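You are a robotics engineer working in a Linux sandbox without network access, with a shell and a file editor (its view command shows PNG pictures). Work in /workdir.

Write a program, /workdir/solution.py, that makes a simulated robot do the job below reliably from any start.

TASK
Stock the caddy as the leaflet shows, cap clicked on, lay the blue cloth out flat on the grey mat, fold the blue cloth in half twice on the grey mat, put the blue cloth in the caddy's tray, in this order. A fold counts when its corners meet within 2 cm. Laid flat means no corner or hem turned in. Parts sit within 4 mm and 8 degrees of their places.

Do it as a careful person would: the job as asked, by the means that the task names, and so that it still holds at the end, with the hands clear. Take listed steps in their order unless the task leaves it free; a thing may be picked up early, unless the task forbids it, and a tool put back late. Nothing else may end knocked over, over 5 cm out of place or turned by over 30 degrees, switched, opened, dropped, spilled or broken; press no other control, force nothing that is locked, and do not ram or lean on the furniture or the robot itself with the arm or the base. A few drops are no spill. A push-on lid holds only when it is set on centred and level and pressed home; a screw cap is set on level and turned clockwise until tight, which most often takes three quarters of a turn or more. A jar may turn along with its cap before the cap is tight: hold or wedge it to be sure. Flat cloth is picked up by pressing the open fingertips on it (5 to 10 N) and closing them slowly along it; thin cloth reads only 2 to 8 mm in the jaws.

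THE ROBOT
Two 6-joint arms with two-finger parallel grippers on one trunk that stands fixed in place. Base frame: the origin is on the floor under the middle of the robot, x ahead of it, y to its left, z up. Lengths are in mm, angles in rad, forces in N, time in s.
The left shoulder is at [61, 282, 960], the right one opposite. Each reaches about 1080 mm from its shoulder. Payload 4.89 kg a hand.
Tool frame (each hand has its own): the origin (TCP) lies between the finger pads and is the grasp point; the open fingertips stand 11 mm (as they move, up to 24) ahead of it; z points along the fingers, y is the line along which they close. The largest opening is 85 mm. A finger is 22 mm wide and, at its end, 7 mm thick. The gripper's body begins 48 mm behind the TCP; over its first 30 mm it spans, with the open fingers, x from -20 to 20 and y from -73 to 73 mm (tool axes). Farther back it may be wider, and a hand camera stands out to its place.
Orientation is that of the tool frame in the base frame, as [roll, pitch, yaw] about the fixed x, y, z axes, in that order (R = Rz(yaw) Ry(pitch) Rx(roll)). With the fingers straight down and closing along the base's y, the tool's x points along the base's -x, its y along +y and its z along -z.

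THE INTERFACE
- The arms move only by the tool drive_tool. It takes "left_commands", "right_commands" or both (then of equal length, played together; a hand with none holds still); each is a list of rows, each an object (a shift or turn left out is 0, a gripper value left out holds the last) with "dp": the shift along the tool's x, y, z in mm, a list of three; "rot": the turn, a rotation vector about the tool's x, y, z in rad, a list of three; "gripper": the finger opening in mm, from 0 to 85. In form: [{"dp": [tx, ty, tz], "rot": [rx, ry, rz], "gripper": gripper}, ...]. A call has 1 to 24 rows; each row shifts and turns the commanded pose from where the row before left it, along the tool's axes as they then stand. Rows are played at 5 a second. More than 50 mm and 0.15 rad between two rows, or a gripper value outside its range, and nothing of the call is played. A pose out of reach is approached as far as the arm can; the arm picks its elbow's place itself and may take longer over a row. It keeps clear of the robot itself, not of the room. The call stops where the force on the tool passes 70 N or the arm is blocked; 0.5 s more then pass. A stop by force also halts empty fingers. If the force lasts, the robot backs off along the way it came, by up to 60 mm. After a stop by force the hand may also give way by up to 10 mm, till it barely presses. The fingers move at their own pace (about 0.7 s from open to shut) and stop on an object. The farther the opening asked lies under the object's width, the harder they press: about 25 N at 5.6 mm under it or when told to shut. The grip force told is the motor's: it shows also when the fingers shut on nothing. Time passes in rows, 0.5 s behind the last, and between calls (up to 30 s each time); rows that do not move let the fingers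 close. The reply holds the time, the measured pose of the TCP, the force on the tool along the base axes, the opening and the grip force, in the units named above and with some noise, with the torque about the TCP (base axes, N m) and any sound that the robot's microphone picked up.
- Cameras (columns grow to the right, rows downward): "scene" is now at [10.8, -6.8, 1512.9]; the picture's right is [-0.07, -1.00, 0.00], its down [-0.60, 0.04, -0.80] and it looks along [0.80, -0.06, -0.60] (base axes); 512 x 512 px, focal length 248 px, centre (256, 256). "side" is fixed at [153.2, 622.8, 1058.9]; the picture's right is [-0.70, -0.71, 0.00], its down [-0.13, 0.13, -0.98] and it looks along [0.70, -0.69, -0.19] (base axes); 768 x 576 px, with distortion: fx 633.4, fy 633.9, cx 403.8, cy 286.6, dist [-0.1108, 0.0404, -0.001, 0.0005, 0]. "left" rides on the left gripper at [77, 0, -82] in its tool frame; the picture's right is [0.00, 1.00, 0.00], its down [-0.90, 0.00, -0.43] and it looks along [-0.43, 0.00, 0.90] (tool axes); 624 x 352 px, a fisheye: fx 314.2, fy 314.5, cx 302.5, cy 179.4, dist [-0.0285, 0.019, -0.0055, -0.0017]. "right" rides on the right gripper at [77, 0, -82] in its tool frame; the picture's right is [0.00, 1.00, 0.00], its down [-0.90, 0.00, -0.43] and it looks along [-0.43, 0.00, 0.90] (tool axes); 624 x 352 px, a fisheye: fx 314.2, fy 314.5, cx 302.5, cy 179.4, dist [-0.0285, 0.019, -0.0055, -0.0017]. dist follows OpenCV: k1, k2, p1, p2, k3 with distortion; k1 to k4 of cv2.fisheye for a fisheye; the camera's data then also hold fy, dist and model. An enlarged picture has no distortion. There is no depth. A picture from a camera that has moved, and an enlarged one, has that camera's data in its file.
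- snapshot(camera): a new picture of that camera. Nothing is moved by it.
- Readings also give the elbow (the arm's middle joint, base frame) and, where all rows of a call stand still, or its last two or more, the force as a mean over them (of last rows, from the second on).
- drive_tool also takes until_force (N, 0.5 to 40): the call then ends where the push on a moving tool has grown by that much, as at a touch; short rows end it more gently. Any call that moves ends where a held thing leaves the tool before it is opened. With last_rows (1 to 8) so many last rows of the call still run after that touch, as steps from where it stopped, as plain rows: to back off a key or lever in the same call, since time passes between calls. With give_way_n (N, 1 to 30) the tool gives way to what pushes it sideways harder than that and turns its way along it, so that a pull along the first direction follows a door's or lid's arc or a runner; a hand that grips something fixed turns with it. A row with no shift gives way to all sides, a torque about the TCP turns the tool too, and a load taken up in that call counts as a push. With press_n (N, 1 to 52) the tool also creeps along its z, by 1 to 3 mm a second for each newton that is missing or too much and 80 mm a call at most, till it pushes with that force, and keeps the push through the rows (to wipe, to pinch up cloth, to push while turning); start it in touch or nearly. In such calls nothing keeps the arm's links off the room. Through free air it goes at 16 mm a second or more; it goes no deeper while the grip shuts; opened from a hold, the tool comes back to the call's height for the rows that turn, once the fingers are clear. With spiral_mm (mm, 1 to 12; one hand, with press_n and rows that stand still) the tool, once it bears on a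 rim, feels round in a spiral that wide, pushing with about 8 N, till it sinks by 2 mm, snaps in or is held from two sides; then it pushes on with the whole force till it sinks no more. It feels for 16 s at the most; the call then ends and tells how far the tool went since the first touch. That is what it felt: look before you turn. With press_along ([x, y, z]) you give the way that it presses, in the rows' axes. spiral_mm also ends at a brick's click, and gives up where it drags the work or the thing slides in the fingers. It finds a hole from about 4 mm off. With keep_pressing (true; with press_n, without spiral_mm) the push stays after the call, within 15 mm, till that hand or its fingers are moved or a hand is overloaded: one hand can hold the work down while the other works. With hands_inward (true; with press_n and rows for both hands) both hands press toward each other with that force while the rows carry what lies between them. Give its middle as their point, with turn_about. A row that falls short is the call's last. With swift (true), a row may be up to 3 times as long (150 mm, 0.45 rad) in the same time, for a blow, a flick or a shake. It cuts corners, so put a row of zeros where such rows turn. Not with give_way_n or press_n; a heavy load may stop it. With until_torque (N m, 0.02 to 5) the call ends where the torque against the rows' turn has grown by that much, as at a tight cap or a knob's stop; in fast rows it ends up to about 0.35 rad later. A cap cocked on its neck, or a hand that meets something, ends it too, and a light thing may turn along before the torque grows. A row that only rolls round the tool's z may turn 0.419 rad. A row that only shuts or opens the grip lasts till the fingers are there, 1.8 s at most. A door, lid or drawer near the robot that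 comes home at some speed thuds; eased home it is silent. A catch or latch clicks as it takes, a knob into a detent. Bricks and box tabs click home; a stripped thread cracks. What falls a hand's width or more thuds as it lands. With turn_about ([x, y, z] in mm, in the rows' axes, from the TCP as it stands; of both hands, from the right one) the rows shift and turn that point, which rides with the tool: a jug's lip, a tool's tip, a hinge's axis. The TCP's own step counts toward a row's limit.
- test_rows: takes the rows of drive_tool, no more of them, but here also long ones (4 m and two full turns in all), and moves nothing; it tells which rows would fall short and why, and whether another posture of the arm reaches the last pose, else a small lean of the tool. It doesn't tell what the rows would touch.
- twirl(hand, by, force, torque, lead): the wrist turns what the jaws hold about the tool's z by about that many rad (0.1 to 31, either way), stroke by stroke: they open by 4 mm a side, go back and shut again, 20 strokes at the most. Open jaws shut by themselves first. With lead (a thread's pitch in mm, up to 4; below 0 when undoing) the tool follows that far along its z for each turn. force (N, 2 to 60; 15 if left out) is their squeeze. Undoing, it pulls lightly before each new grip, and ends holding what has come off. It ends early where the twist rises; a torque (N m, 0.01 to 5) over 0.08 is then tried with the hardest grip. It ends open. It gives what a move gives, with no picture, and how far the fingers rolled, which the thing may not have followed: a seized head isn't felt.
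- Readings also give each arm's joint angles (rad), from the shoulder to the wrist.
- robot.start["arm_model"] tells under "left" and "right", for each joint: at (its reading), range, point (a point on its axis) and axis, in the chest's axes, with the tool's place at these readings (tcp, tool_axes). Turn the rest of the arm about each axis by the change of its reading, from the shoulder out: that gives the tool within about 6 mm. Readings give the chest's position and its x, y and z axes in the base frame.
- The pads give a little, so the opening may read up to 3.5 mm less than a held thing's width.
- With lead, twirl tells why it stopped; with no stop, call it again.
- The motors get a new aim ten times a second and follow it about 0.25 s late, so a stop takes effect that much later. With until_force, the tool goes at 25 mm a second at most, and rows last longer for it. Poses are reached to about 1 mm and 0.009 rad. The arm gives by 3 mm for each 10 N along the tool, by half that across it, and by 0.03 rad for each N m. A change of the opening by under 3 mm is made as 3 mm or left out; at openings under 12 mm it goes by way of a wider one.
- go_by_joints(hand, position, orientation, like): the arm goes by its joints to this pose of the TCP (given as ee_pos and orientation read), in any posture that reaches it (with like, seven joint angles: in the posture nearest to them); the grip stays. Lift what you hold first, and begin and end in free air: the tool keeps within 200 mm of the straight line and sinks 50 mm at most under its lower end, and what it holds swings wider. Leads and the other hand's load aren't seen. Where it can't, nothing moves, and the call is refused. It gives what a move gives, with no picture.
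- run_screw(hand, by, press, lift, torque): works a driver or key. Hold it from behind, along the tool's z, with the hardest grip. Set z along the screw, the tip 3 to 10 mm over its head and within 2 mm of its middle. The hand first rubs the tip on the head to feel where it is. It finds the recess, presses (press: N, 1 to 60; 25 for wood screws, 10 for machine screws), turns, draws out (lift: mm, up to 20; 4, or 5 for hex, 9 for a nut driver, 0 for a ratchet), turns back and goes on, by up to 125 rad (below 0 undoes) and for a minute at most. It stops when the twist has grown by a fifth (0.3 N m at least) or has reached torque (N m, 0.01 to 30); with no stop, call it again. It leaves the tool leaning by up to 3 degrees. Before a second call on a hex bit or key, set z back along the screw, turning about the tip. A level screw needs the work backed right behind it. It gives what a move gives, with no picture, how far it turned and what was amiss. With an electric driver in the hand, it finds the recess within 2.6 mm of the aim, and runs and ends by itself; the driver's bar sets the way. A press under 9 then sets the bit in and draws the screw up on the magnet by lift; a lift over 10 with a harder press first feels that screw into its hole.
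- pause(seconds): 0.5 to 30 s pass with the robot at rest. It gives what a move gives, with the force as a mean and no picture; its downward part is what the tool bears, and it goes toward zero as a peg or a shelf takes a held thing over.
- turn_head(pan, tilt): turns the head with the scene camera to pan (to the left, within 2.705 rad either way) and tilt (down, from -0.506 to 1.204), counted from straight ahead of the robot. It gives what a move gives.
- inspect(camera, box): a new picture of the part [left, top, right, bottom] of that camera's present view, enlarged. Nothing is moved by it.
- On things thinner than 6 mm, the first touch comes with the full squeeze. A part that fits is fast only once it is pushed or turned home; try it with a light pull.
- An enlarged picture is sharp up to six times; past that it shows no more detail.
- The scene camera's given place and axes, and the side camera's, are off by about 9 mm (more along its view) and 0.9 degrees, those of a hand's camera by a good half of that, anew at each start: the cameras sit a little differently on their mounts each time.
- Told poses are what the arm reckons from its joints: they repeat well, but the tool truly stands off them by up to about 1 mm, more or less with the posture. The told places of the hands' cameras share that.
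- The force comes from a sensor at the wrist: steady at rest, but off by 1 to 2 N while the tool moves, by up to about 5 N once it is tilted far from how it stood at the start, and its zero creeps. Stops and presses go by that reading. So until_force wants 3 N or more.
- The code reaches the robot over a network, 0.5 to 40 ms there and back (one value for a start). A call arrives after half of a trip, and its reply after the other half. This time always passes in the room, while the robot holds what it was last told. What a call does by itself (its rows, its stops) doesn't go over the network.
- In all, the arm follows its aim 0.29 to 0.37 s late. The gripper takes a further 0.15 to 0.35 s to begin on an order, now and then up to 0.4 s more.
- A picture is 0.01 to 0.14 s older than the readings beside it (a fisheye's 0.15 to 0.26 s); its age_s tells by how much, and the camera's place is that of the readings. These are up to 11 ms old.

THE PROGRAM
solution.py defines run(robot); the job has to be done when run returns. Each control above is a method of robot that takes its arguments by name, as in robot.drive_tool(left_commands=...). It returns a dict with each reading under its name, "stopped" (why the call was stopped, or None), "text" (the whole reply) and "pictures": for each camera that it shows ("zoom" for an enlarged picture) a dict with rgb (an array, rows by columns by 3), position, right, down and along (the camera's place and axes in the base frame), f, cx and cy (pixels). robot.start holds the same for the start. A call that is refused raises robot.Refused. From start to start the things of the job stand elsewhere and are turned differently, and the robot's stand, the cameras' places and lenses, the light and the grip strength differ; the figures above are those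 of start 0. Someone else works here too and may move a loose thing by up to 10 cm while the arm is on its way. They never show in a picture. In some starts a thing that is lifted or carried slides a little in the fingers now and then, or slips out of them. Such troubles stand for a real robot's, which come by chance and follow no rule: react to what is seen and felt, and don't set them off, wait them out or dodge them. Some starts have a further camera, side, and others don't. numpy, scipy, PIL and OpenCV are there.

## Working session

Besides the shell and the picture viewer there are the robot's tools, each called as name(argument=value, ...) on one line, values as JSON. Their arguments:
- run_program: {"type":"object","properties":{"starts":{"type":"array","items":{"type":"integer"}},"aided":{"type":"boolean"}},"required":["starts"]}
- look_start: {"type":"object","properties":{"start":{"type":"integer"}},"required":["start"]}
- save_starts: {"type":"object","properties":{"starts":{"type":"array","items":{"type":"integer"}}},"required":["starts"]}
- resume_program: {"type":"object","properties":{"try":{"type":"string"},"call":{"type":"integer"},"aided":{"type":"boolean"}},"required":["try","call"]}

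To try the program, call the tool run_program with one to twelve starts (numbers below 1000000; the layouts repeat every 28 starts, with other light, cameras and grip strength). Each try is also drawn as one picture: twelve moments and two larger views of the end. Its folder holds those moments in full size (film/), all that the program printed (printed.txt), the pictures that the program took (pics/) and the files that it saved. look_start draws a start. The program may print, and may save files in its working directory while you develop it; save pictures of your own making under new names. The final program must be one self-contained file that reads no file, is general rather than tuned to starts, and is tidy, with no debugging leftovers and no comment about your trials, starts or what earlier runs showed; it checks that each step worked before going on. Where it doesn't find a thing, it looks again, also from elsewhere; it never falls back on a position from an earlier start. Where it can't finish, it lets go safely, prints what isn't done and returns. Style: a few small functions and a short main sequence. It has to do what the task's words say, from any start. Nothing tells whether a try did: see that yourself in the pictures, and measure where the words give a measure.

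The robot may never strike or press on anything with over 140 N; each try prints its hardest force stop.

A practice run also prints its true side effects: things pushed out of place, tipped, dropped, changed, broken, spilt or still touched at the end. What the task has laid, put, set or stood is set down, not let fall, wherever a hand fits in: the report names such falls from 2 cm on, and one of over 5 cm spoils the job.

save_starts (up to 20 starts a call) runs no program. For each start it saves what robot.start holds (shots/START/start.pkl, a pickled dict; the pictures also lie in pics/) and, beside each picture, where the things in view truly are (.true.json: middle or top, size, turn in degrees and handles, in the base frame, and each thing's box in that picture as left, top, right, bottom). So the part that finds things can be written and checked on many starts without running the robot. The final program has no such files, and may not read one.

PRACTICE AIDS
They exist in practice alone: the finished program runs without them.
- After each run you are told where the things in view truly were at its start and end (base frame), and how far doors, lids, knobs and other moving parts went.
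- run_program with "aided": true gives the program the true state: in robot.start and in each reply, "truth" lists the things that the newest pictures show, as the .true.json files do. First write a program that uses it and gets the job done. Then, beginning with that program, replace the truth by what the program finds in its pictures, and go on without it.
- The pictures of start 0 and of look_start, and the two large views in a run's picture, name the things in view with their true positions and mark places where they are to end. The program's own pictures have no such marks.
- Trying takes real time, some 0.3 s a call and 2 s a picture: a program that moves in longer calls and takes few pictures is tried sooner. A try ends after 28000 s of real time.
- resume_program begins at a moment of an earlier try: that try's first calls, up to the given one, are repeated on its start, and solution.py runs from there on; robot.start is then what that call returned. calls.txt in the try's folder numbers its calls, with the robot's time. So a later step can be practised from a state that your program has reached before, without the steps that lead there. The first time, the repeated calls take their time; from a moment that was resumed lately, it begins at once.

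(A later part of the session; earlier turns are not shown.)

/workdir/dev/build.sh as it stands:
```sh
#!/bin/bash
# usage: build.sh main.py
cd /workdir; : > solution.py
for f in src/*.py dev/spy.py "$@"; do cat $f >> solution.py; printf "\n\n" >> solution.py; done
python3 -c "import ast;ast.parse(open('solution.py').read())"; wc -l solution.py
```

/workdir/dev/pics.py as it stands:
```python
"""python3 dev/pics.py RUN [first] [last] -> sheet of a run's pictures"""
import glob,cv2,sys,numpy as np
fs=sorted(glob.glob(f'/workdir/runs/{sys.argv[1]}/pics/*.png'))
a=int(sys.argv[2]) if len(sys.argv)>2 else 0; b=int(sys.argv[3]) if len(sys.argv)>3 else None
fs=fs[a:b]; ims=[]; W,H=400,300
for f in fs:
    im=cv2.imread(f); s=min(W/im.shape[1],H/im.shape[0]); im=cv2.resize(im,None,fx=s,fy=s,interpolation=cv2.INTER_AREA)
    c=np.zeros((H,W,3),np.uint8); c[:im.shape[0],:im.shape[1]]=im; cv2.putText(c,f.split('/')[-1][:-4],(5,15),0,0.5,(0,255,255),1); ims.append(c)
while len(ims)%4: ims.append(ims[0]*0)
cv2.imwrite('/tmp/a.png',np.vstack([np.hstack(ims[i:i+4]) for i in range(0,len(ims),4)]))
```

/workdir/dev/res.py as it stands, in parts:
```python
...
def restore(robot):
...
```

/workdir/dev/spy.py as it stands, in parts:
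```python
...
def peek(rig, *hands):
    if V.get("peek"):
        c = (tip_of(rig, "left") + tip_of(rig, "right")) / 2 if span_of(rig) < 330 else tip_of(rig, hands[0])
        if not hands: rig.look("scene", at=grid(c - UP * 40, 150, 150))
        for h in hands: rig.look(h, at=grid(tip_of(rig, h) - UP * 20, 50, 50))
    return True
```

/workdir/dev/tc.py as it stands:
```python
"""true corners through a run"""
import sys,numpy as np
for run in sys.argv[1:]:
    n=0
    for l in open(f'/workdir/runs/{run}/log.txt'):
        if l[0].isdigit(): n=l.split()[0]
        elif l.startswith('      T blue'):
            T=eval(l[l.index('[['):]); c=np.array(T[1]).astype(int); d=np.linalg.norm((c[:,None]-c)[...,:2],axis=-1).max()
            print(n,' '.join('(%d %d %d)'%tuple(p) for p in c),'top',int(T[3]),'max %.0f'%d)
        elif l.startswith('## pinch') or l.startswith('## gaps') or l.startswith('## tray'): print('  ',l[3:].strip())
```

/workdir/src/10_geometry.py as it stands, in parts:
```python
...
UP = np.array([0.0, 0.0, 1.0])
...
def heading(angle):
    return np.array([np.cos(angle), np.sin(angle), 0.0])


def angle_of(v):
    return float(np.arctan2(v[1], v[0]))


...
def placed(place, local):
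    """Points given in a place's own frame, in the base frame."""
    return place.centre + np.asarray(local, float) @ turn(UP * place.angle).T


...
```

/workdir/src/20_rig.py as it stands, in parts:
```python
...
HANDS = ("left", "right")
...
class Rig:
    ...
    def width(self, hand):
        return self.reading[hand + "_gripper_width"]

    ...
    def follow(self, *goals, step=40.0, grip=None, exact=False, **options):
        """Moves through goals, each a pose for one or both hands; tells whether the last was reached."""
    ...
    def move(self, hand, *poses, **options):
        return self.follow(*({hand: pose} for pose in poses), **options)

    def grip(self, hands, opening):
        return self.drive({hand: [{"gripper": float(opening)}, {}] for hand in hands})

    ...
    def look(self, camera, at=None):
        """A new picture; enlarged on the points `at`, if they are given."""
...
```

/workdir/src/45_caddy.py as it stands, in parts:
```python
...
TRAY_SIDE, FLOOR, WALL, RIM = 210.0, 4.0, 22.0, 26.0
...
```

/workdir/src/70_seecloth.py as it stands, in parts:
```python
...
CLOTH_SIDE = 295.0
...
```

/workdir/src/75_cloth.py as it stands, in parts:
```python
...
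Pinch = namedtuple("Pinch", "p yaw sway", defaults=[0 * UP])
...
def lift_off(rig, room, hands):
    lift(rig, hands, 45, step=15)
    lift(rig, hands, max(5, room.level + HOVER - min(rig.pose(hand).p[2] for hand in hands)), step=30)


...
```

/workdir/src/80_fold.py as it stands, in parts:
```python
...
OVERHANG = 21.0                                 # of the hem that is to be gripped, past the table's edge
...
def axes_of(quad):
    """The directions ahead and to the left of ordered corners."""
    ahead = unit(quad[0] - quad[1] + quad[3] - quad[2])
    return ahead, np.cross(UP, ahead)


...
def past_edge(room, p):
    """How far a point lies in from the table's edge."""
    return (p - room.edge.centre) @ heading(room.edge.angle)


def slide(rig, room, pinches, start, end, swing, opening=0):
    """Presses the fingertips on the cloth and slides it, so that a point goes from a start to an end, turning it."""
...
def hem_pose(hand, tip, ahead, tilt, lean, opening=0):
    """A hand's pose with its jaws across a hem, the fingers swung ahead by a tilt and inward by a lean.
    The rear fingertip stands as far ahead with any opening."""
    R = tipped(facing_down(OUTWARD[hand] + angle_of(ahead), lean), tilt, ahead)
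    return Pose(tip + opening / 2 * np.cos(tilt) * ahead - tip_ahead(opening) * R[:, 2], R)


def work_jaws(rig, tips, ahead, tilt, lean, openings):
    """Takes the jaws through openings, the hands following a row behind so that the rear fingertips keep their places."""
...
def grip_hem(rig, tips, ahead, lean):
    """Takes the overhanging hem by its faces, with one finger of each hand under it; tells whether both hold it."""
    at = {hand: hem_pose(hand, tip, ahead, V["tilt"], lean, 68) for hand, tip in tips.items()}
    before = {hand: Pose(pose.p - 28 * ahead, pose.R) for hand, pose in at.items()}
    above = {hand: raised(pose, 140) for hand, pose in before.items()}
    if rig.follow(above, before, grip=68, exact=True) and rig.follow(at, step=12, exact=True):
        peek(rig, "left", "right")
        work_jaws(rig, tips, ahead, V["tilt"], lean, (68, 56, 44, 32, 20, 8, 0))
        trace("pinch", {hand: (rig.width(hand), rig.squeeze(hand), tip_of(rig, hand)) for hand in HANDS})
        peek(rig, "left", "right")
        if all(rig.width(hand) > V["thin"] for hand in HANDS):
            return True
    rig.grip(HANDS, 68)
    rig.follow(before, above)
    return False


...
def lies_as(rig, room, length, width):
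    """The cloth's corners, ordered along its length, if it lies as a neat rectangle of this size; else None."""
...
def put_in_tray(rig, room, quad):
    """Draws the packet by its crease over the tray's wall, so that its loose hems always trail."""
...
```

```bash
cd /workdir; python3 dev/tc.py 065_start16; grep '!!' runs/065_start16/log.txt | cut -c1-220; python3 dev/pics.py 065_start16 7
```

```text
   gaps 0.984 [292.7  294.82 291.19 292.18] [1.47 5.62 4.05 2.94]
   pinch overhang [-21.01 -15.28]
9 (630 -176 741) (924 -164 742) (926 118 746) (635 118 742) top 750 max 417
10 (591 -183 737) (886 -170 741) (884 117 745) (591 110 739) top 749 max 419
11 (591 -182 738) (885 -170 741) (883 117 745) (592 110 739) top 749 max 418
   gaps 1.003 [297.49 292.95 297.43 294.51] [4.17 3.12 5.66 2.95]
   pinch overhang [20.27 21.55]
   pinch lip 15.670 [606.45 112.15] [885.7  119.09] [862.43 100.57]
   pinch lip 16.985 [ 606.16 -180.77] [ 884.12 -175.42] [ 858.75 -157.97]
22 (589 -182 749) (884 -170 741) (882 117 745) (590 110 749) top 750 max 419
   pinch {'left': (1.6, 42.8, array([607.3 ,  94.16, 743.81])), 'right': (1.6, 42.2, array([ 605.96, -163.08,  743.9 ]))}
24 (589 -182 749) (884 -170 741) (882 117 745) (590 110 749) top 749 max 419
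25 (795 -177 839) (884 -170 741) (882 116 746) (798 115 841) top 842 max 306
26 (858 -176 764) (885 -172 744) (887 117 746) (862 116 764) top 765 max 294
29 (883 -178 742) (885 -172 741) (888 117 745) (884 116 745) top 759 max 295
32 (883 -178 742) (885 -172 741) (888 117 744) (884 116 745) top 759 max 295
   gaps 1.009 [147.66 299.13 149.16 295.69] [ 3.86 12.96  5.96  2.74]
   pinch overhang [ 19.02 168.18]
44 (883 -178 742) (885 -172 741) (888 117 744) (884 116 745) top 759 max 295
45 (887 36 742) (881 37 741) (596 37 740) (598 33 741) top 759 max 291
46 (886 36 742) (881 38 741) (594 37 739) (596 33 740) top 759 max 292
   gaps 1.007 [292.76 146.42 310.09 146.08] [2.02 7.26 9.56 2.42]
   pinch overhang [19.23  5.87]
   pinch lip 14.723 [606.38  35.56] [886.66  36.73] [864.03  18.6 ]
   pinch lip 1.364 [ 606.23 -110.78] [ 899.86 -108.75] [890.4  -90.81]
57 (886 34 742) (880 36 741) (593 38 748) (593 33 749) top 758 max 293
   pinch {'left': (2.4, 42.7, array([606.69,  18.01, 744.1 ])), 'right': (2.4, 42.9, array([605.71, -92.62, 744.01]))}
60 (886 35 742) (880 36 741) (799 38 846) (800 34 843) top 847 max 87
61 (887 34 743) (881 36 741) (863 39 768) (864 35 765) top 769 max 25
64 (888 34 742) (882 36 741) (888 39 746) (889 35 745) top 758 max 7
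67 (888 34 742) (882 36 741) (888 39 746) (889 35 745) top 759 max 7
   gaps 1.054 [145.54 150.04 161.84 149.46] [2.4  4.63 3.07 4.15]
```

View /tmp/a.png

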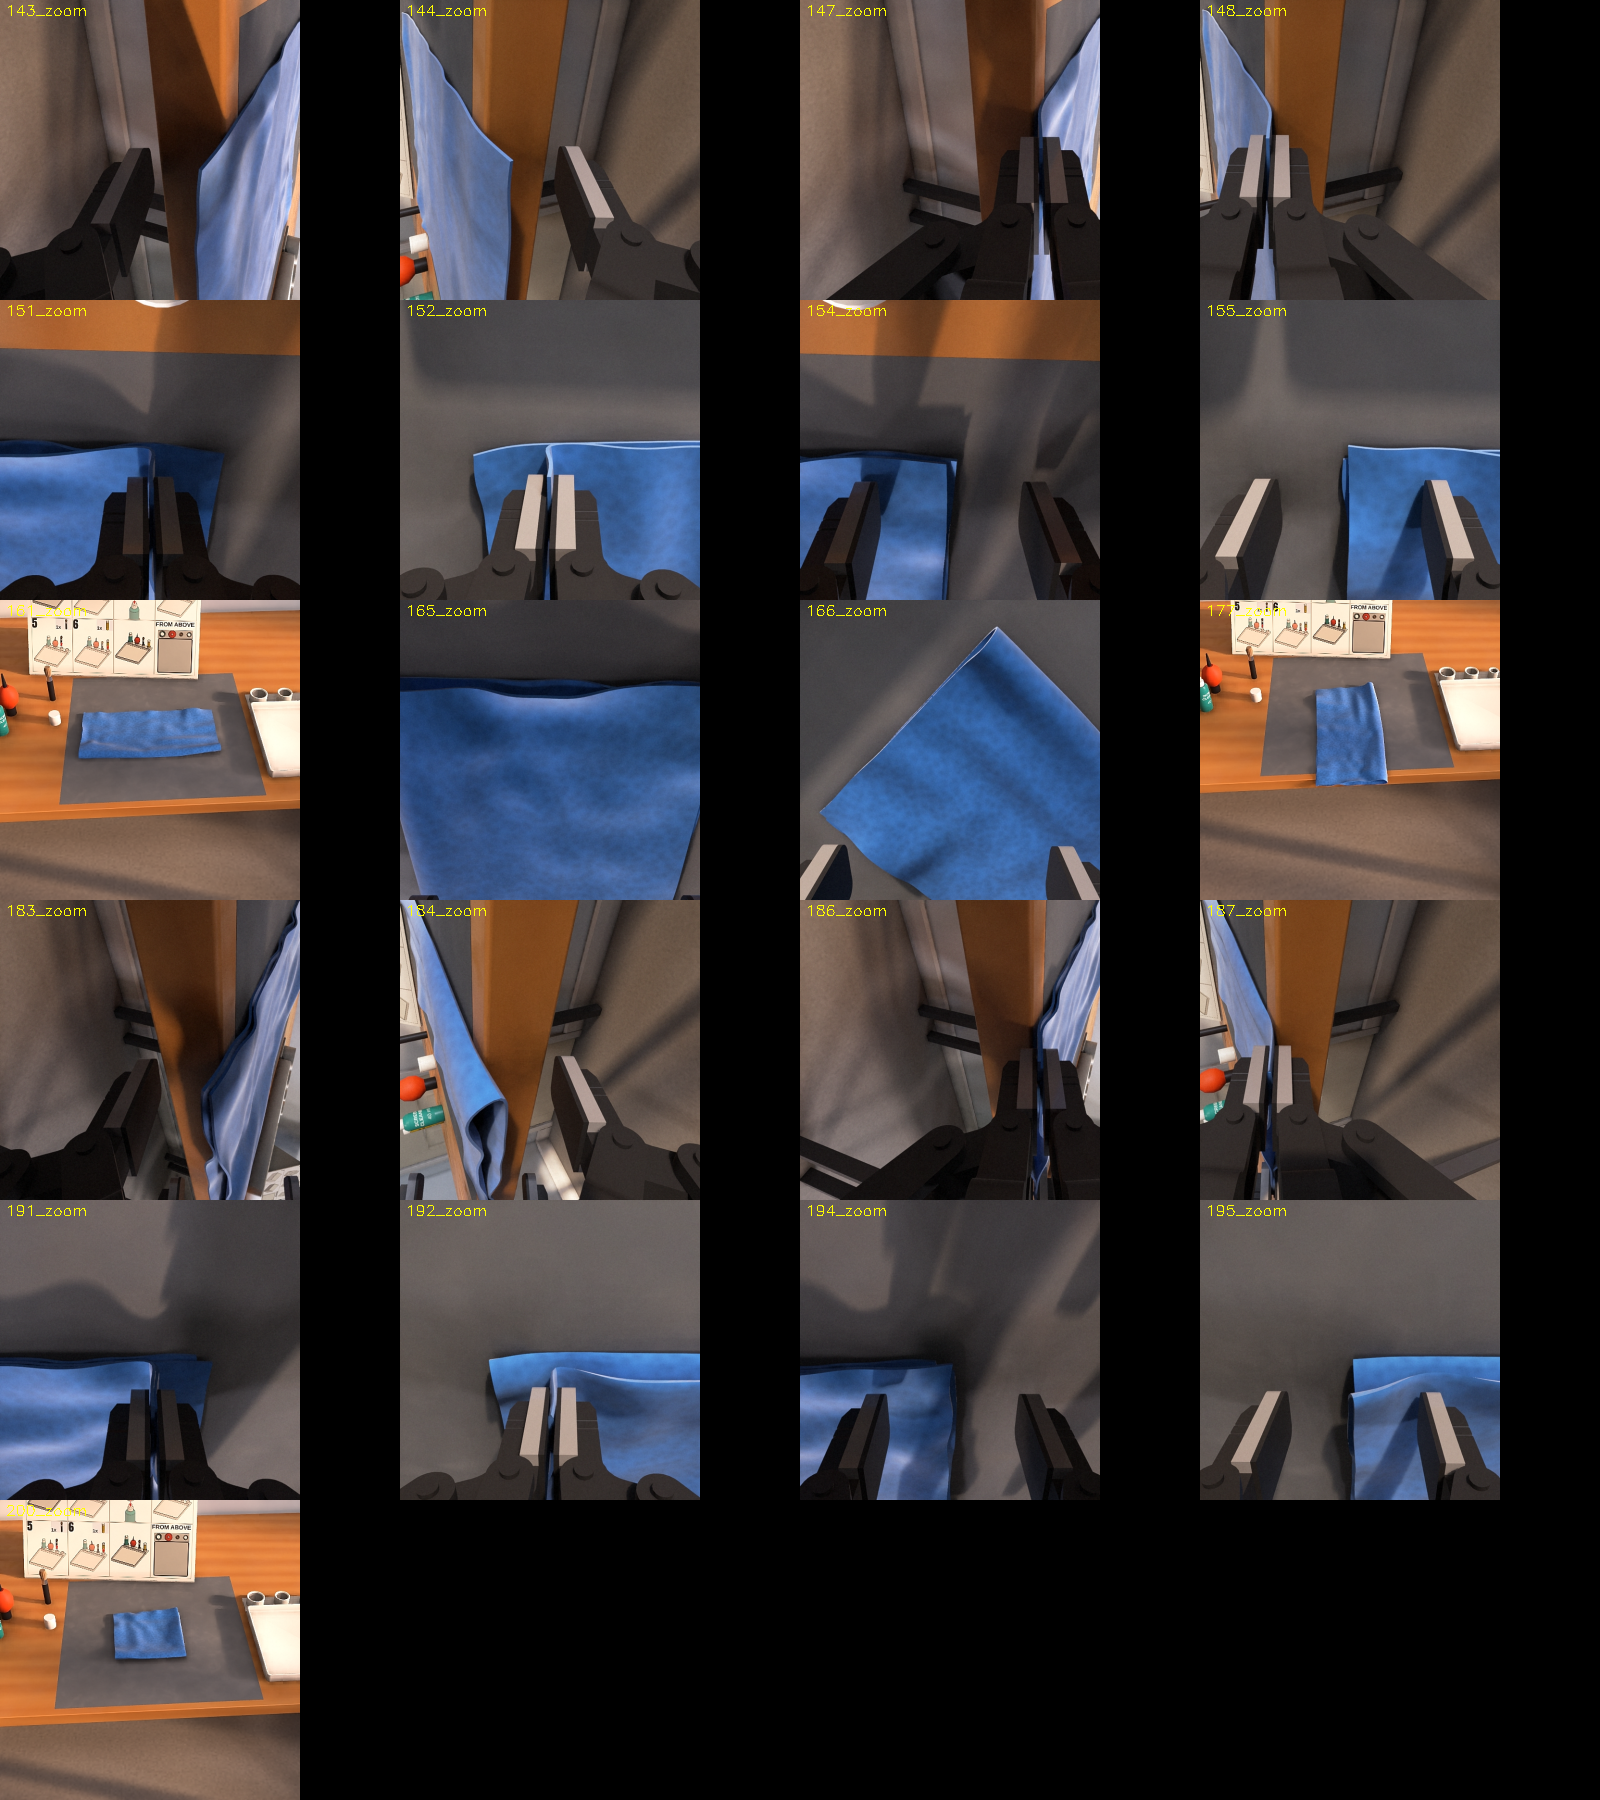

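```bash
cd /workdir; tail -4 runs/065_start16/calls.txt; cat > /tmp/g5.py <<'EOF'
V = {"peek": 1, "tilt": 1.25, "in": 18, "end": (-8, -8), "land": (2, 7), "force": 4, "thin": 0.9, "gather": 29, "arc": 0.36}
def run(robot):
    rig, room = restore(robot)
    room.cloth = placed(room.mat, (-10, 15, 0))
    quad = lies_as(rig, room, CLOTH_SIDE / 2, CLOTH_SIDE / 2)
    put_in_tray(rig, room, quad)
    rig.look("right")
    quad = lies_as(rig, room, CLOTH_SIDE / 2, CLOTH_SIDE / 2)
EOF
python3 dev/res.py 048_start16 /tmp/g5.py; cat src/45_caddy.py
```

```text
162 304.3 s drive_tool
163 307.8 s drive_tool
164 311.6 s drive_tool
165 311.6 s inspect
1758 solution.py
# ---------------------------------------------------------------- finding the caddy

# The caddy's own frame: the origin is on the table under the middle of the tray, the sockets lie along +x.
TRAY_SIDE, FLOOR, WALL, RIM = 210.0, 4.0, 22.0, 26.0
CAP_SEAT = 72.0                                 # the cap's mouth over the cleaner's foot
SOCKETS = np.array([[133, 82, RIM], [133, 20, RIM], [133, -36, RIM], [133, -85, RIM]])
SOCKET_RADII = ((16, 20.5), (13, 17.3), (8, 12.2), (11, 15.2))
OUTLINE = np.array([edge for t in np.linspace(-90, 90, 9) for edge in (     # points of its top, and the way out
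    [(-108, t, WALL), (-1, 0, 0)], [(158, t, FLOOR), (1, 0, 0)], [(t, -108, WALL), (0, -1, 0)], [(t, 108, WALL), (0, 1, 0)])])


def rims_match(view, centres, angle, margin, sockets=range(4)):
    """How well the sockets' bright rims fit the picture, for each place of the caddy, from 0 to 1."""
    ring = np.array([heading(a) for a in np.linspace(0, 2 * np.pi, 20, endpoint=False)])
    total = 0
    for socket in sockets:
        middle = centres[:, None] + turn(UP * angle) @ SOCKETS[socket]
        for radius, out in zip(SOCKET_RADII[socket], (-1, 1)):
            rim, beside = (view.sample(middle + ring * (radius + out * d)) for d in (-min(margin, 2), margin))
            total = total + np.nansum(contrast("white", rim, beside), -1)
    return total / (2 * len(ring) * len(sockets))


def outline_match(view, centres, angle, margin):
    """How well the caddy's outline fits the picture, for each place of the caddy, from 0 to 1."""
    tops, out = np.moveaxis(OUTLINE @ turn(UP * angle).T, 1, 0)
    points = centres[:, None] + tops
    points[np.sum((view.position - points) * out, -1) > 0, 2] = centres[0, 2]
    margin = max(margin, 2 * view.pixel_size(centres[0]))
    inner, outer = (view.sample(points + out * d) for d in (-margin, margin))
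    edges = np.maximum(painted("white", inner) - painted("white", outer), contrast("white", inner, outer))
    return np.nansum(edges, -1) / np.maximum(np.isfinite(edges).sum(-1), 30)


def fit_caddy(view, caddy, reach):
    """The caddy's place by its outline, and how well that fits."""
    near, angle = caddy
    stages = [(np.arange(-3, 4) * 0.015, (9, 1.5, 3.0)), (np.arange(-2, 3) * 0.004, (1.5, 0.5, 1.5))]
    for turns, stage in [(np.arange(-8, 9) * 0.06, (reach, 8, 8.0))] * (reach > 9) + stages:
        found = [(*climb(lambda at, margin: outline_match(view, at, a, margin), near, [stage]), a) for a in angle + turns]
        near, score, angle = max(found, key=lambda item: item[1] - 0.1 * abs(item[2] - angle))
    return Place(near, angle), score


def find_caddy(view, near, reach):
    """The caddy in a wide view: a white square of the tray's size with the sockets along one side."""
    points = grid(near + UP * 12, reach, 3)
    rgb = np.nan_to_num(view.sample(points))
    pale = painted("white", rgb) > 0.5
    bright = pale & (rgb[..., 2] > 0.7 * np.percentile(rgb[pale, 2], 90)) if pale.any() else pale
    count, labels = cv2.connectedComponents(opened(bright, 21).astype(np.uint8))
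    found = []
    for k in range(1, count):
        box = cv2.minAreaRect(points[labels == k][:, :2].astype(np.float32))
        if all(0.7 < side / TRAY_SIDE < 1.3 for side in box[1]):
            corners = cv2.boxPoints(box)
            found += [fit_caddy(view, Place(at_height(box[0], near[2]), angle_of(corners[i] - corners[i - 1])), 32)
                      for i in range(4)]
    return max(found, key=lambda item: item[1] + rims_match(view, item[0].centre[None], item[0].angle, 3)[0],
               default=(None, 0.0))
```

resume_program(try="065_start16", call=164, aided=true)

```text
start 16: the program ran to its end; ended at 351 s after 22 calls; force stops 0; side effects: none; picture: runs/066_start16/film.png
truly, at the start (base frame, mm): screen cleaner middle [837.0, 293.0, 786.0], turned -98.0 degrees; dust blower middle [898.0, 281.0, 796.0], turned -104.0 degrees; lens brush middle [944.0, 192.0, 787.0], turned -86.0 degrees; swab tube middle [871.0, 369.0, 781.0], turned -53.0 degrees; sprayer cap middle [862.0, 179.0, 753.0], turned -121.0 degrees; blue cloth middle [756.0, 256.0, 757.0], its own corners [[801.0, 354.0, 741.0], [755.0, 279.0, 741.0], [644.0, 172.0, 741.0], [820.0, 243.0, 741.0]], 21% lying open; grey mat top [825.0, -50.0, 740.0], turned -90.0 degrees; caddy's tray top [775.0, -372.0, 744.0], turned -90.0 degrees; screen care caddy middle [800.0, -372.0, 753.0], turned -90.0 degrees
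truly, at the end (base frame, mm): screen cleaner middle [837.0, 293.0, 786.0], turned -98.0 degrees; dust blower middle [898.0, 281.0, 796.0], turned -104.0 degrees; lens brush middle [944.0, 192.0, 787.0], turned -86.0 degrees; swab tube middle [871.0, 369.0, 781.0], turned -53.0 degrees; sprayer cap middle [862.0, 179.0, 753.0], turned -121.0 degrees; blue cloth middle [768.0, -369.0, 749.0], its own corners [[844.0, -308.0, 747.0], [832.0, -288.0, 749.0], [843.0, -303.0, 751.0], [845.0, -308.0, 749.0]], 27% lying open; grey mat top [825.0, -50.0, 740.0], turned -90.0 degrees; caddy's tray top [775.0, -372.0, 744.0], turned -90.0 degrees; screen care caddy middle [800.0, -372.0, 753.0], turned -90.0 degrees
```

```bash
cd /workdir; python3 dev/tc.py 066_start16; grep '!!' runs/066_start16/log.txt | cut -c1-220; python3 dev/pics.py 066_start16 3
```

```text
   gaps 1.053 [145.13 150.44 161.34 149.49] [2.43 4.44 2.93 3.2 ]
   pinch edge [ 825.69 -111.21] 0.382
9 (888 34 742) (883 35 741) (888 39 746) (889 35 745) top 767 max 6
10 (889 34 742) (883 35 741) (888 39 746) (890 35 745) top 767 max 7
   pinch right 3.200 7.400
11 (889 28 742) (883 30 741) (889 33 746) (890 28 745) top 801 max 7
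12 (842 -203 742) (834 -195 742) (842 -198 745) (843 -202 744) top 827 max 11
13 (844 -308 747) (832 -288 749) (843 -303 751) (845 -307 749) top 781 max 23
14 (844 -308 747) (832 -288 749) (843 -303 751) (845 -308 749) top 769 max 24
   gaps 1.122 [142.86 159.19 154.74 169.16] [ 6.67 13.16 12.54  2.54]
```

View /tmp/a.png

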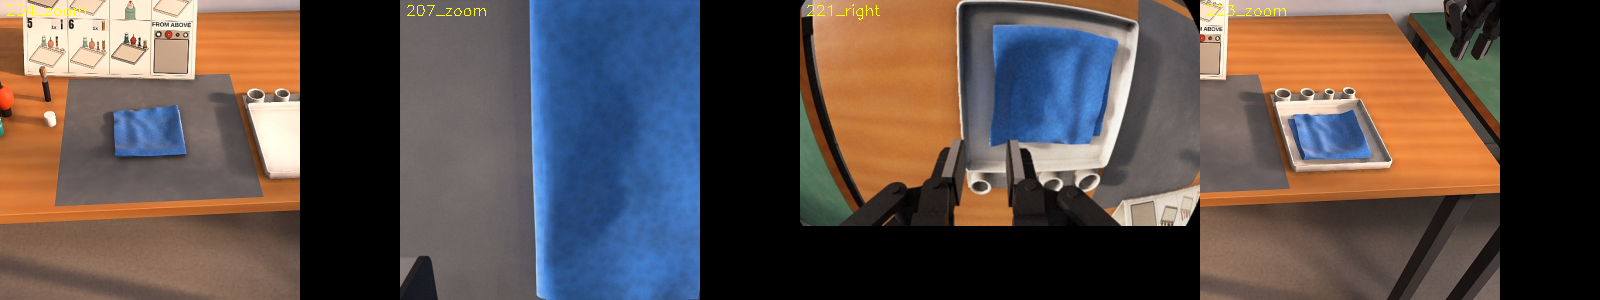

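```bash
cd /workdir; cat > /tmp/g5.py <<'EOF'
V = {"peek": 1, "tilt": 1.25, "in": 18, "end": (-8, -8), "land": (2, 7), "force": 5, "thin": 0.9, "gather": 29, "arc": 0.36}
def run(robot):
    rig, room = restore(robot)
    room.cloth = placed(room.mat, (-10, 15, 0))
    quad = lies_as(rig, room, CLOTH_SIDE / 2, CLOTH_SIDE / 2)
    ahead, left = axes_of(quad); c = quad.mean(0) - 5 * ahead
    slide(rig, room, {"right": Pinch(c, angle_of(ahead) - np.pi / 4)}, c, placed(room.mat, (-50, -40, 0)), room.caddy.angle + np.pi / 2 - angle_of(ahead), 85)
    quad = lies_as(rig, room, CLOTH_SIDE / 2, CLOTH_SIDE / 2)
    put_in_tray(rig, room, quad)
    rig.look("right")
    quad = lies_as(rig, room, CLOTH_SIDE / 2, CLOTH_SIDE / 2)
EOF
python3 dev/res.py 048_start16 /tmp/g5.py
```

```text
1761 solution.py
```

resume_program(try="065_start16", call=164, aided=true)

```text
start 16: the program ran to its end; ended at 368 s after 34 calls; force stops 0; side effects: none; picture: runs/067_start16/film.png
truly, at the start (base frame, mm): screen cleaner middle [837.0, 293.0, 786.0], turned -98.0 degrees; dust blower middle [898.0, 281.0, 796.0], turned -104.0 degrees; lens brush middle [944.0, 192.0, 787.0], turned -86.0 degrees; swab tube middle [871.0, 369.0, 781.0], turned -53.0 degrees; sprayer cap middle [862.0, 179.0, 753.0], turned -121.0 degrees; blue cloth middle [756.0, 256.0, 757.0], its own corners [[801.0, 354.0, 741.0], [755.0, 279.0, 741.0], [644.0, 172.0, 741.0], [820.0, 243.0, 741.0]], 21% lying open; grey mat top [825.0, -50.0, 740.0], turned -90.0 degrees; caddy's tray top [775.0, -372.0, 744.0], turned -90.0 degrees; screen care caddy middle [800.0, -372.0, 753.0], turned -90.0 degrees
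truly, at the end (base frame, mm): screen cleaner middle [837.0, 293.0, 786.0], turned -98.0 degrees; dust blower middle [898.0, 281.0, 796.0], turned -104.0 degrees; lens brush middle [944.0, 192.0, 787.0], turned -86.0 degrees; swab tube middle [871.0, 369.0, 781.0], turned -53.0 degrees; sprayer cap middle [862.0, 179.0, 753.0], turned -121.0 degrees; blue cloth middle [769.0, -368.0, 748.0], its own corners [[711.0, -286.0, 746.0], [709.0, -290.0, 745.0], [697.0, -301.0, 748.0], [711.0, -287.0, 749.0]], 27% lying open; grey mat top [825.0, -50.0, 740.0], turned -90.0 degrees; caddy's tray top [775.0, -372.0, 744.0], turned -90.0 degrees; screen care caddy middle [800.0, -372.0, 753.0], turned -90.0 degrees
```

```bash
cd /workdir; python3 dev/tc.py 067_start16; grep '!!' runs/067_start16/log.txt | cut -c1-220; python3 dev/pics.py 067_start16 3
```

```text
   gaps 1.053 [145.43 150.32 161.27 149.56] [2.52 4.4  3.08 3.32]
8 (888 34 743) (882 36 741) (888 39 749) (889 35 745) top 759 max 7
9 (707 -16 743) (705 -22 741) (703 -16 749) (707 -15 745) top 759 max 7
10 (708 -16 742) (706 -22 741) (703 -16 746) (707 -15 745) top 759 max 7
   gaps 1.105 [161.65 151.81 158.65 149.47] [5.88 2.22 2.34 4.31]
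   pinch edge [ 778.8  -167.29] 1.500
21 (708 -12 742) (706 -18 741) (702 -16 746) (707 -11 745) top 761 max 7
22 (708 -12 742) (706 -18 741) (702 -16 746) (707 -11 745) top 763 max 7
   pinch right 7.700 19.600
23 (710 -18 742) (708 -24 741) (704 -22 746) (709 -18 745) top 798 max 7
24 (708 -233 741) (707 -236 741) (697 -242 753) (708 -233 743) top 808 max 14
25 (711 -285 746) (710 -289 745) (698 -298 748) (711 -285 749) top 774 max 18
26 (711 -286 746) (709 -290 745) (698 -301 749) (711 -287 749) top 769 max 20
27 (711 -286 746) (709 -290 745) (697 -301 748) (711 -287 749) top 768 max 21
   gaps 1.086 [161.96 155.35 155.42 144.  ] [3.16 3.52 6.31 7.31]
```

View /tmp/a.png

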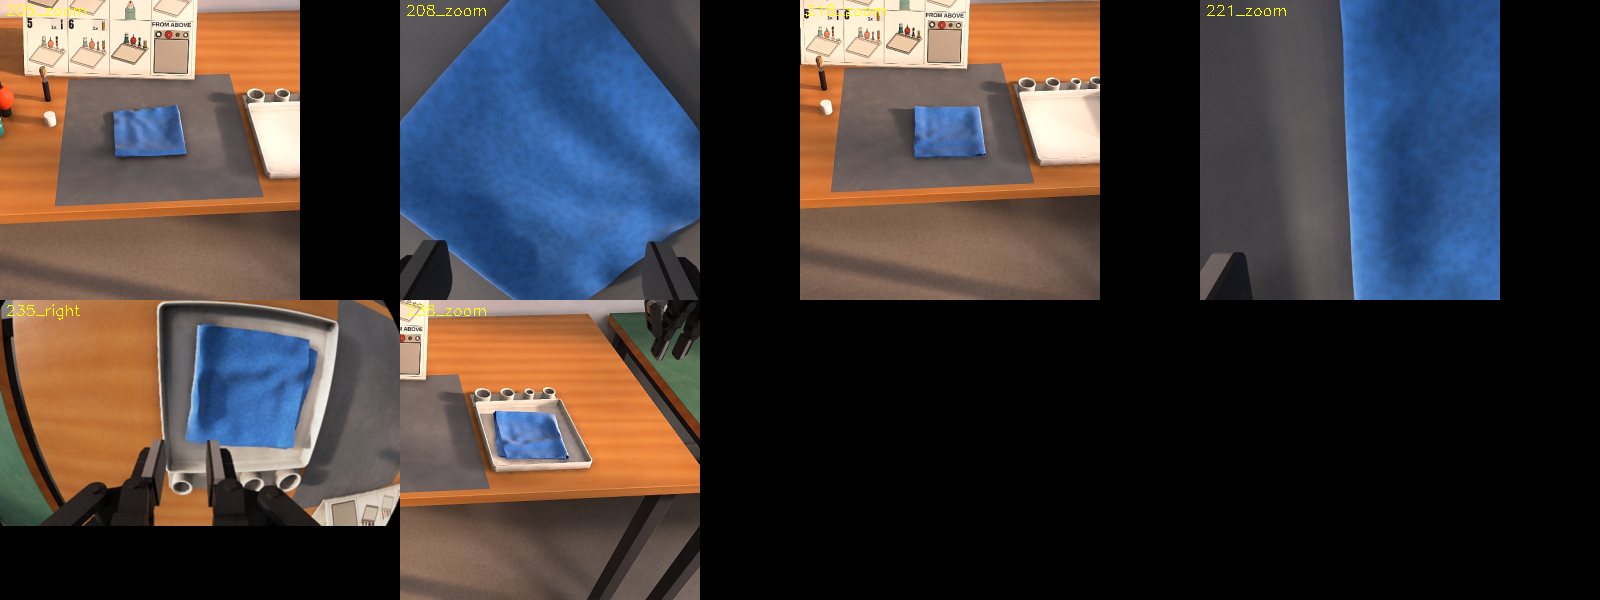

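```bash
cd /workdir; python3 - <<'EOF'
s=open('src/80_fold.py').read()
s=s.replace('''for hand in HANDS})
        peek(rig, "left", "right")
        if all(rig.width(hand) > V["thin"] for hand in HANDS):
            return True
    rig.grip(HANDS, 68)''','''for hand in tips})
        peek(rig, *tips)
        if all(rig.width(hand) > V["thin"] for hand in tips):
            return True
    rig.grip(tips, 68)''').replace('''        peek(rig, "left", "right")
        work_jaws(rig, tips, ahead, V["tilt"]''','''        peek(rig, *tips)
        work_jaws(rig, tips, ahead, V["tilt"]''')
open('src/80_fold.py','w').write(s)
EOF
cat > /tmp/g5.py <<'EOF'
V = {"peek": 1, "tilt": 1.25, "in": 18, "end": (-8, -8), "land": (2, 7), "force": 5, "thin": 0.9, "arc": 0.36, "swing": np.pi}
def run(robot):
    rig, room = restore(robot)
    room.cloth = placed(room.mat, (-10, 15, 0))
    quad = lies_as(rig, room, CLOTH_SIDE / 2, CLOTH_SIDE / 2)
    ahead, left = axes_of(quad); near = quad[1:3].mean(0)
    end = placed(room.mat, (0, -50, 0))
    end = end - heading(room.edge.angle) * (past_edge(room, end) + OVERHANG - 74)
    c = near + 72 * ahead
    slide(rig, room, {"right": Pinch(c - 8 * ahead * (V["swing"] > 2), angle_of(ahead) - 0.75 * V["swing"])}, c, end, room.edge.angle + V["swing"] - angle_of(ahead), 85)
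    quad = lies_as(rig, room, CLOTH_SIDE / 2, CLOTH_SIDE / 2)
    ahead, left = axes_of(quad); near = quad[1:3].mean(0)
    tip = near - (past_edge(room, near) + 4.5) * ahead + 3 * UP
    grip_hem(rig, {"right": tip}, ahead, 0)
    rig.follow(*({"right": hem_pose("right", tip + 90 * (1 - np.cos(t * np.pi / 2)) * ahead + 165 * t * UP, ahead, V["tilt"] * (1 - t), 0)} for t in np.linspace(0, 1, 7)[1:]), step=14)
    peek(rig)
    travel = heading(room.caddy.angle - np.pi / 2)
    way = [placed(room.caddy, (-5, y, z)) for y, z in ((200, 160), (135, 130), (50, 90), (-15, 45), (-48, FLOOR + 7))]
    rig.move("right", *(hem_pose("right", p, travel, 0, 0) for p in way[:3]), step=14)
    peek(rig)
    rig.move("right", *(hem_pose("right", p, travel, 0, 0) for p in way[3:]), step=10)
    peek(rig, "right")
    work_jaws(rig, {"right": way[-1]}, travel, 0, 0, (0, 12, 24, 36))
    peek(rig, "right")
    lift_off(rig, room, ["right"])
    rig.look("right")
    room.cloth = room.caddy.centre
    quad = lies_as(rig, room, CLOTH_SIDE / 2, CLOTH_SIDE / 2)
EOF
sed -i 's/c = (tip_of(rig, "left") + tip_of(rig, "right")) \/ 2 if span_of(rig) < 330 else tip_of(rig, hands\[0\])/c = (tip_of(rig, "left") + tip_of(rig, "right")) \/ 2 if span_of(rig) < 330 else tip_of(rig, "right")/' dev/spy.py
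python3 dev/res.py 048_start16 /tmp/g5.py
```

```text
1778 solution.py
```

resume_program(try="065_start16", call=164, aided=true)

```text
start 16: the program ran to its end; ended at 374 s after 38 calls; force stops 0; side effects: none; picture: runs/068_start16/film.png
truly, at the start (base frame, mm): screen cleaner middle [837.0, 293.0, 786.0], turned -98.0 degrees; dust blower middle [898.0, 281.0, 796.0], turned -104.0 degrees; lens brush middle [944.0, 192.0, 787.0], turned -86.0 degrees; swab tube middle [871.0, 369.0, 781.0], turned -53.0 degrees; sprayer cap middle [862.0, 179.0, 753.0], turned -121.0 degrees; blue cloth middle [756.0, 256.0, 757.0], its own corners [[801.0, 354.0, 741.0], [755.0, 279.0, 741.0], [644.0, 172.0, 741.0], [820.0, 243.0, 741.0]], 21% lying open; grey mat top [825.0, -50.0, 740.0], turned -90.0 degrees; caddy's tray top [775.0, -372.0, 744.0], turned -90.0 degrees; screen care caddy middle [800.0, -372.0, 753.0], turned -90.0 degrees
truly, at the end (base frame, mm): screen cleaner middle [837.0, 293.0, 786.0], turned -98.0 degrees; dust blower middle [898.0, 281.0, 796.0], turned -104.0 degrees; lens brush middle [944.0, 192.0, 787.0], turned -86.0 degrees; swab tube middle [871.0, 369.0, 781.0], turned -53.0 degrees; sprayer cap middle [862.0, 179.0, 753.0], turned -121.0 degrees; blue cloth middle [770.0, -378.0, 748.0], its own corners [[702.0, -449.0, 749.0], [702.0, -440.0, 756.0], [696.0, -448.0, 748.0], [702.0, -450.0, 748.0]], 26% lying open; grey mat top [825.0, -50.0, 740.0], turned -90.0 degrees; caddy's tray top [775.0, -372.0, 744.0], turned -90.0 degrees; screen care caddy middle [800.0, -372.0, 753.0], turned -90.0 degrees
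```

```bash
cd /workdir; python3 dev/tc.py 068_start16; grep '!!' runs/068_start16/log.txt | cut -c1-220; python3 dev/pics.py 068_start16 3
```

```text
   gaps 1.053 [145.35 150.32 161.27 149.6 ] [2.51 4.39 3.09 3.34]
8 (888 34 742) (882 36 741) (888 39 746) (889 35 745) top 760 max 7
9 (649 -14 742) (648 -20 741) (644 -16 746) (648 -14 745) top 760 max 6
10 (590 -166 741) (595 -167 739) (590 -171 744) (589 -166 743) top 760 max 6
11 (590 -166 741) (595 -168 739) (590 -171 743) (589 -167 742) top 758 max 6
   gaps 1.075 [153.79 149.77 158.52 150.46] [7.09 1.36 2.27 2.59]
20 (584 -165 741) (589 -167 739) (584 -171 746) (583 -166 743) top 760 max 6
   pinch {'right': (4.0, 42.3, array([606.15, -96.24, 744.72]))}
22 (670 -165 925) (654 -151 913) (696 -177 922) (686 -171 924) top 928 max 49
23 (670 -165 925) (654 -150 913) (694 -177 922) (684 -171 924) top 928 max 48
24 (701 -297 852) (707 -284 844) (693 -321 848) (699 -316 852) top 854 max 40
25 (702 -309 847) (707 -298 839) (693 -330 842) (699 -326 846) top 849 max 35
27 (707 -435 771) (738 -377 757) (699 -441 759) (707 -443 763) top 778 max 75
29 (702 -449 749) (702 -440 756) (696 -448 748) (702 -450 748) top 764 max 10
   gaps 1.102 [157.27 149.4  164.23 149.29] [4.58 3.58 4.36 2.16]
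```

View /tmp/a.png

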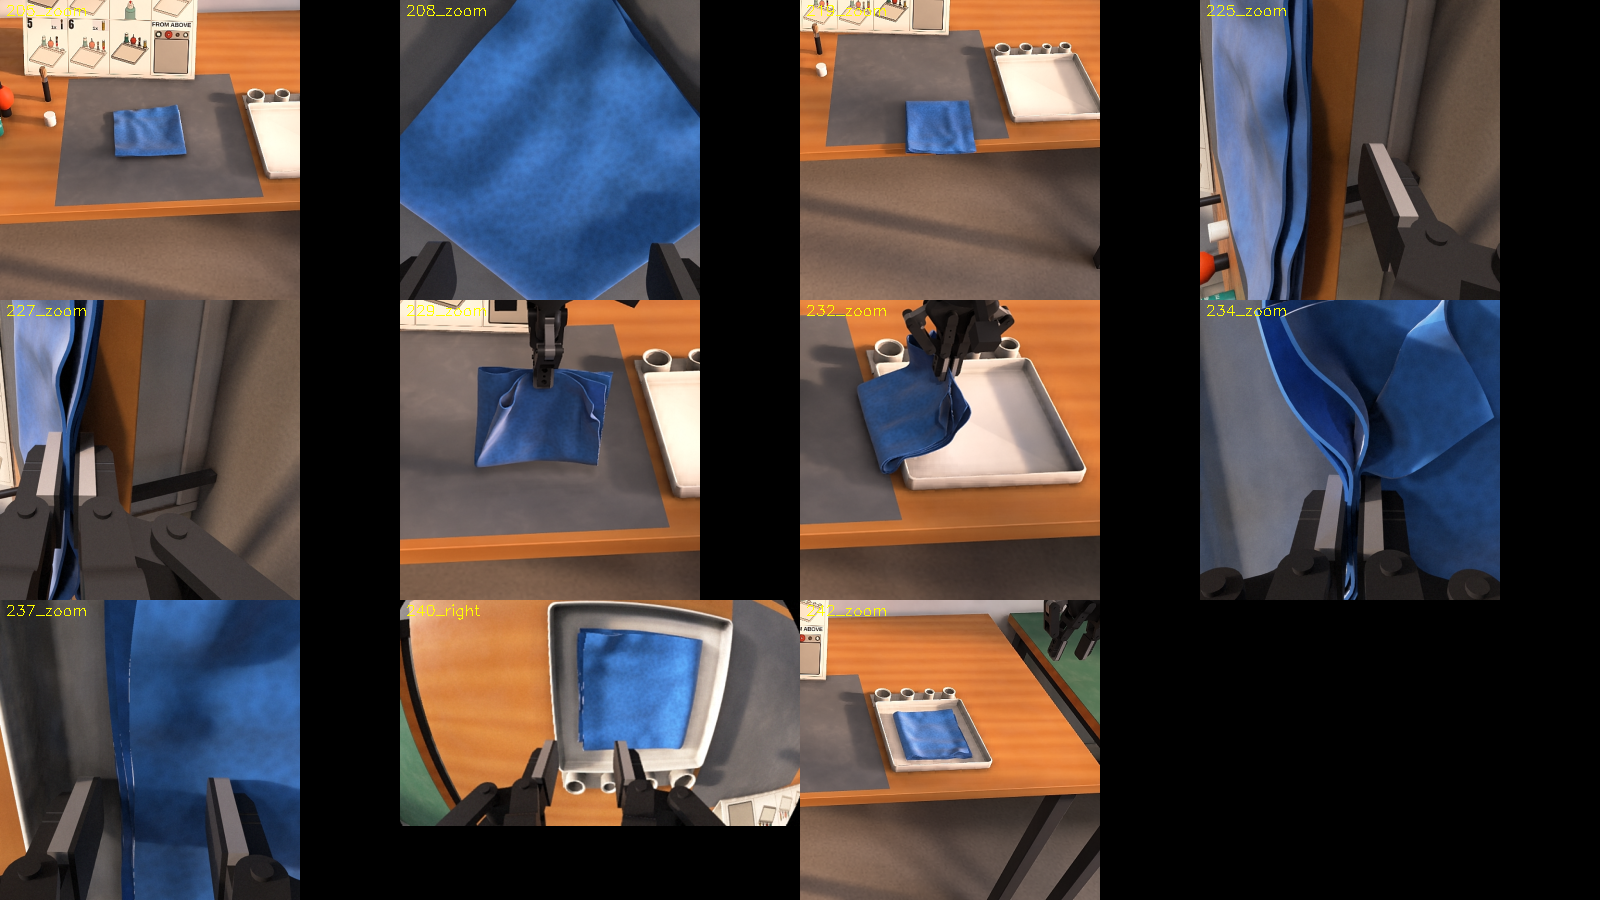

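```bash
cd /workdir; sed -i 's/"swing": np.pi}/"swing": 0}/' /tmp/g5.py; python3 dev/res.py 048_start16 /tmp/g5.py
```

```text
1778 solution.py
```

resume_program(try="065_start16", call=164, aided=true)

```text
start 16: the program ran to its end; ended at 366 s after 37 calls; force stops 0; side effects: none; picture: runs/069_start16/film.png
truly, at the start (base frame, mm): screen cleaner middle [837.0, 293.0, 786.0], turned -98.0 degrees; dust blower middle [898.0, 281.0, 796.0], turned -104.0 degrees; lens brush middle [944.0, 192.0, 787.0], turned -86.0 degrees; swab tube middle [871.0, 369.0, 781.0], turned -53.0 degrees; sprayer cap middle [862.0, 179.0, 753.0], turned -121.0 degrees; blue cloth middle [756.0, 256.0, 757.0], its own corners [[801.0, 354.0, 741.0], [755.0, 279.0, 741.0], [644.0, 172.0, 741.0], [820.0, 243.0, 741.0]], 21% lying open; grey mat top [825.0, -50.0, 740.0], turned -90.0 degrees; caddy's tray top [775.0, -372.0, 744.0], turned -90.0 degrees; screen care caddy middle [800.0, -372.0, 753.0], turned -90.0 degrees
truly, at the end (base frame, mm): screen cleaner middle [837.0, 293.0, 786.0], turned -98.0 degrees; dust blower middle [898.0, 281.0, 796.0], turned -104.0 degrees; lens brush middle [944.0, 192.0, 787.0], turned -86.0 degrees; swab tube middle [871.0, 369.0, 781.0], turned -53.0 degrees; sprayer cap middle [862.0, 179.0, 753.0], turned -121.0 degrees; blue cloth middle [774.0, -377.0, 748.0], its own corners [[842.0, -302.0, 748.0], [843.0, -306.0, 749.0], [846.0, -312.0, 747.0], [842.0, -307.0, 747.0]], 26% lying open; grey mat top [825.0, -50.0, 740.0], turned -90.0 degrees; caddy's tray top [775.0, -372.0, 744.0], turned -90.0 degrees; screen care caddy middle [800.0, -372.0, 753.0], turned -90.0 degrees
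```

```bash
cd /workdir; python3 dev/tc.py 069_start16; grep '!!' runs/069_start16/log.txt | cut -c1-220; python3 dev/pics.py 069_start16 3
```

```text
   gaps 1.053 [145.35 150.32 161.27 149.6 ] [2.51 4.39 3.09 3.34]
8 (888 34 742) (882 36 741) (888 39 747) (889 35 745) top 759 max 7
9 (736 -31 742) (730 -29 741) (736 -25 747) (737 -30 745) top 760 max 7
10 (736 -31 742) (730 -29 741) (736 -25 746) (737 -30 745) top 759 max 7
   gaps 1.086 [150.47 146.97 166.26 152.41] [4.58 4.18 2.4  2.55]
19 (734 -32 742) (728 -30 741) (731 -27 746) (734 -31 745) top 761 max 6
   pinch {'right': (3.5, 43.0, array([606.76, -99.57, 743.98]))}
21 (696 -36 778) (686 -32 787) (708 -28 785) (698 -31 781) top 933 max 22
22 (694 -36 778) (684 -32 787) (704 -28 785) (696 -31 781) top 933 max 20
23 (840 -228 741) (842 -227 742) (840 -254 741) (839 -234 741) top 859 max 27
24 (840 -231 741) (841 -231 742) (840 -254 741) (839 -237 741) top 853 max 23
26 (842 -298 748) (843 -301 750) (845 -308 747) (842 -303 747) top 777 max 10
27 (842 -298 748) (843 -301 750) (845 -308 747) (842 -303 747) top 777 max 10
28 (842 -302 748) (843 -306 749) (846 -312 747) (842 -307 747) top 762 max 11
   gaps 1.084 [150.03 149.83 158.62 155.77] [3.41 7.33 3.67 4.36]
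```

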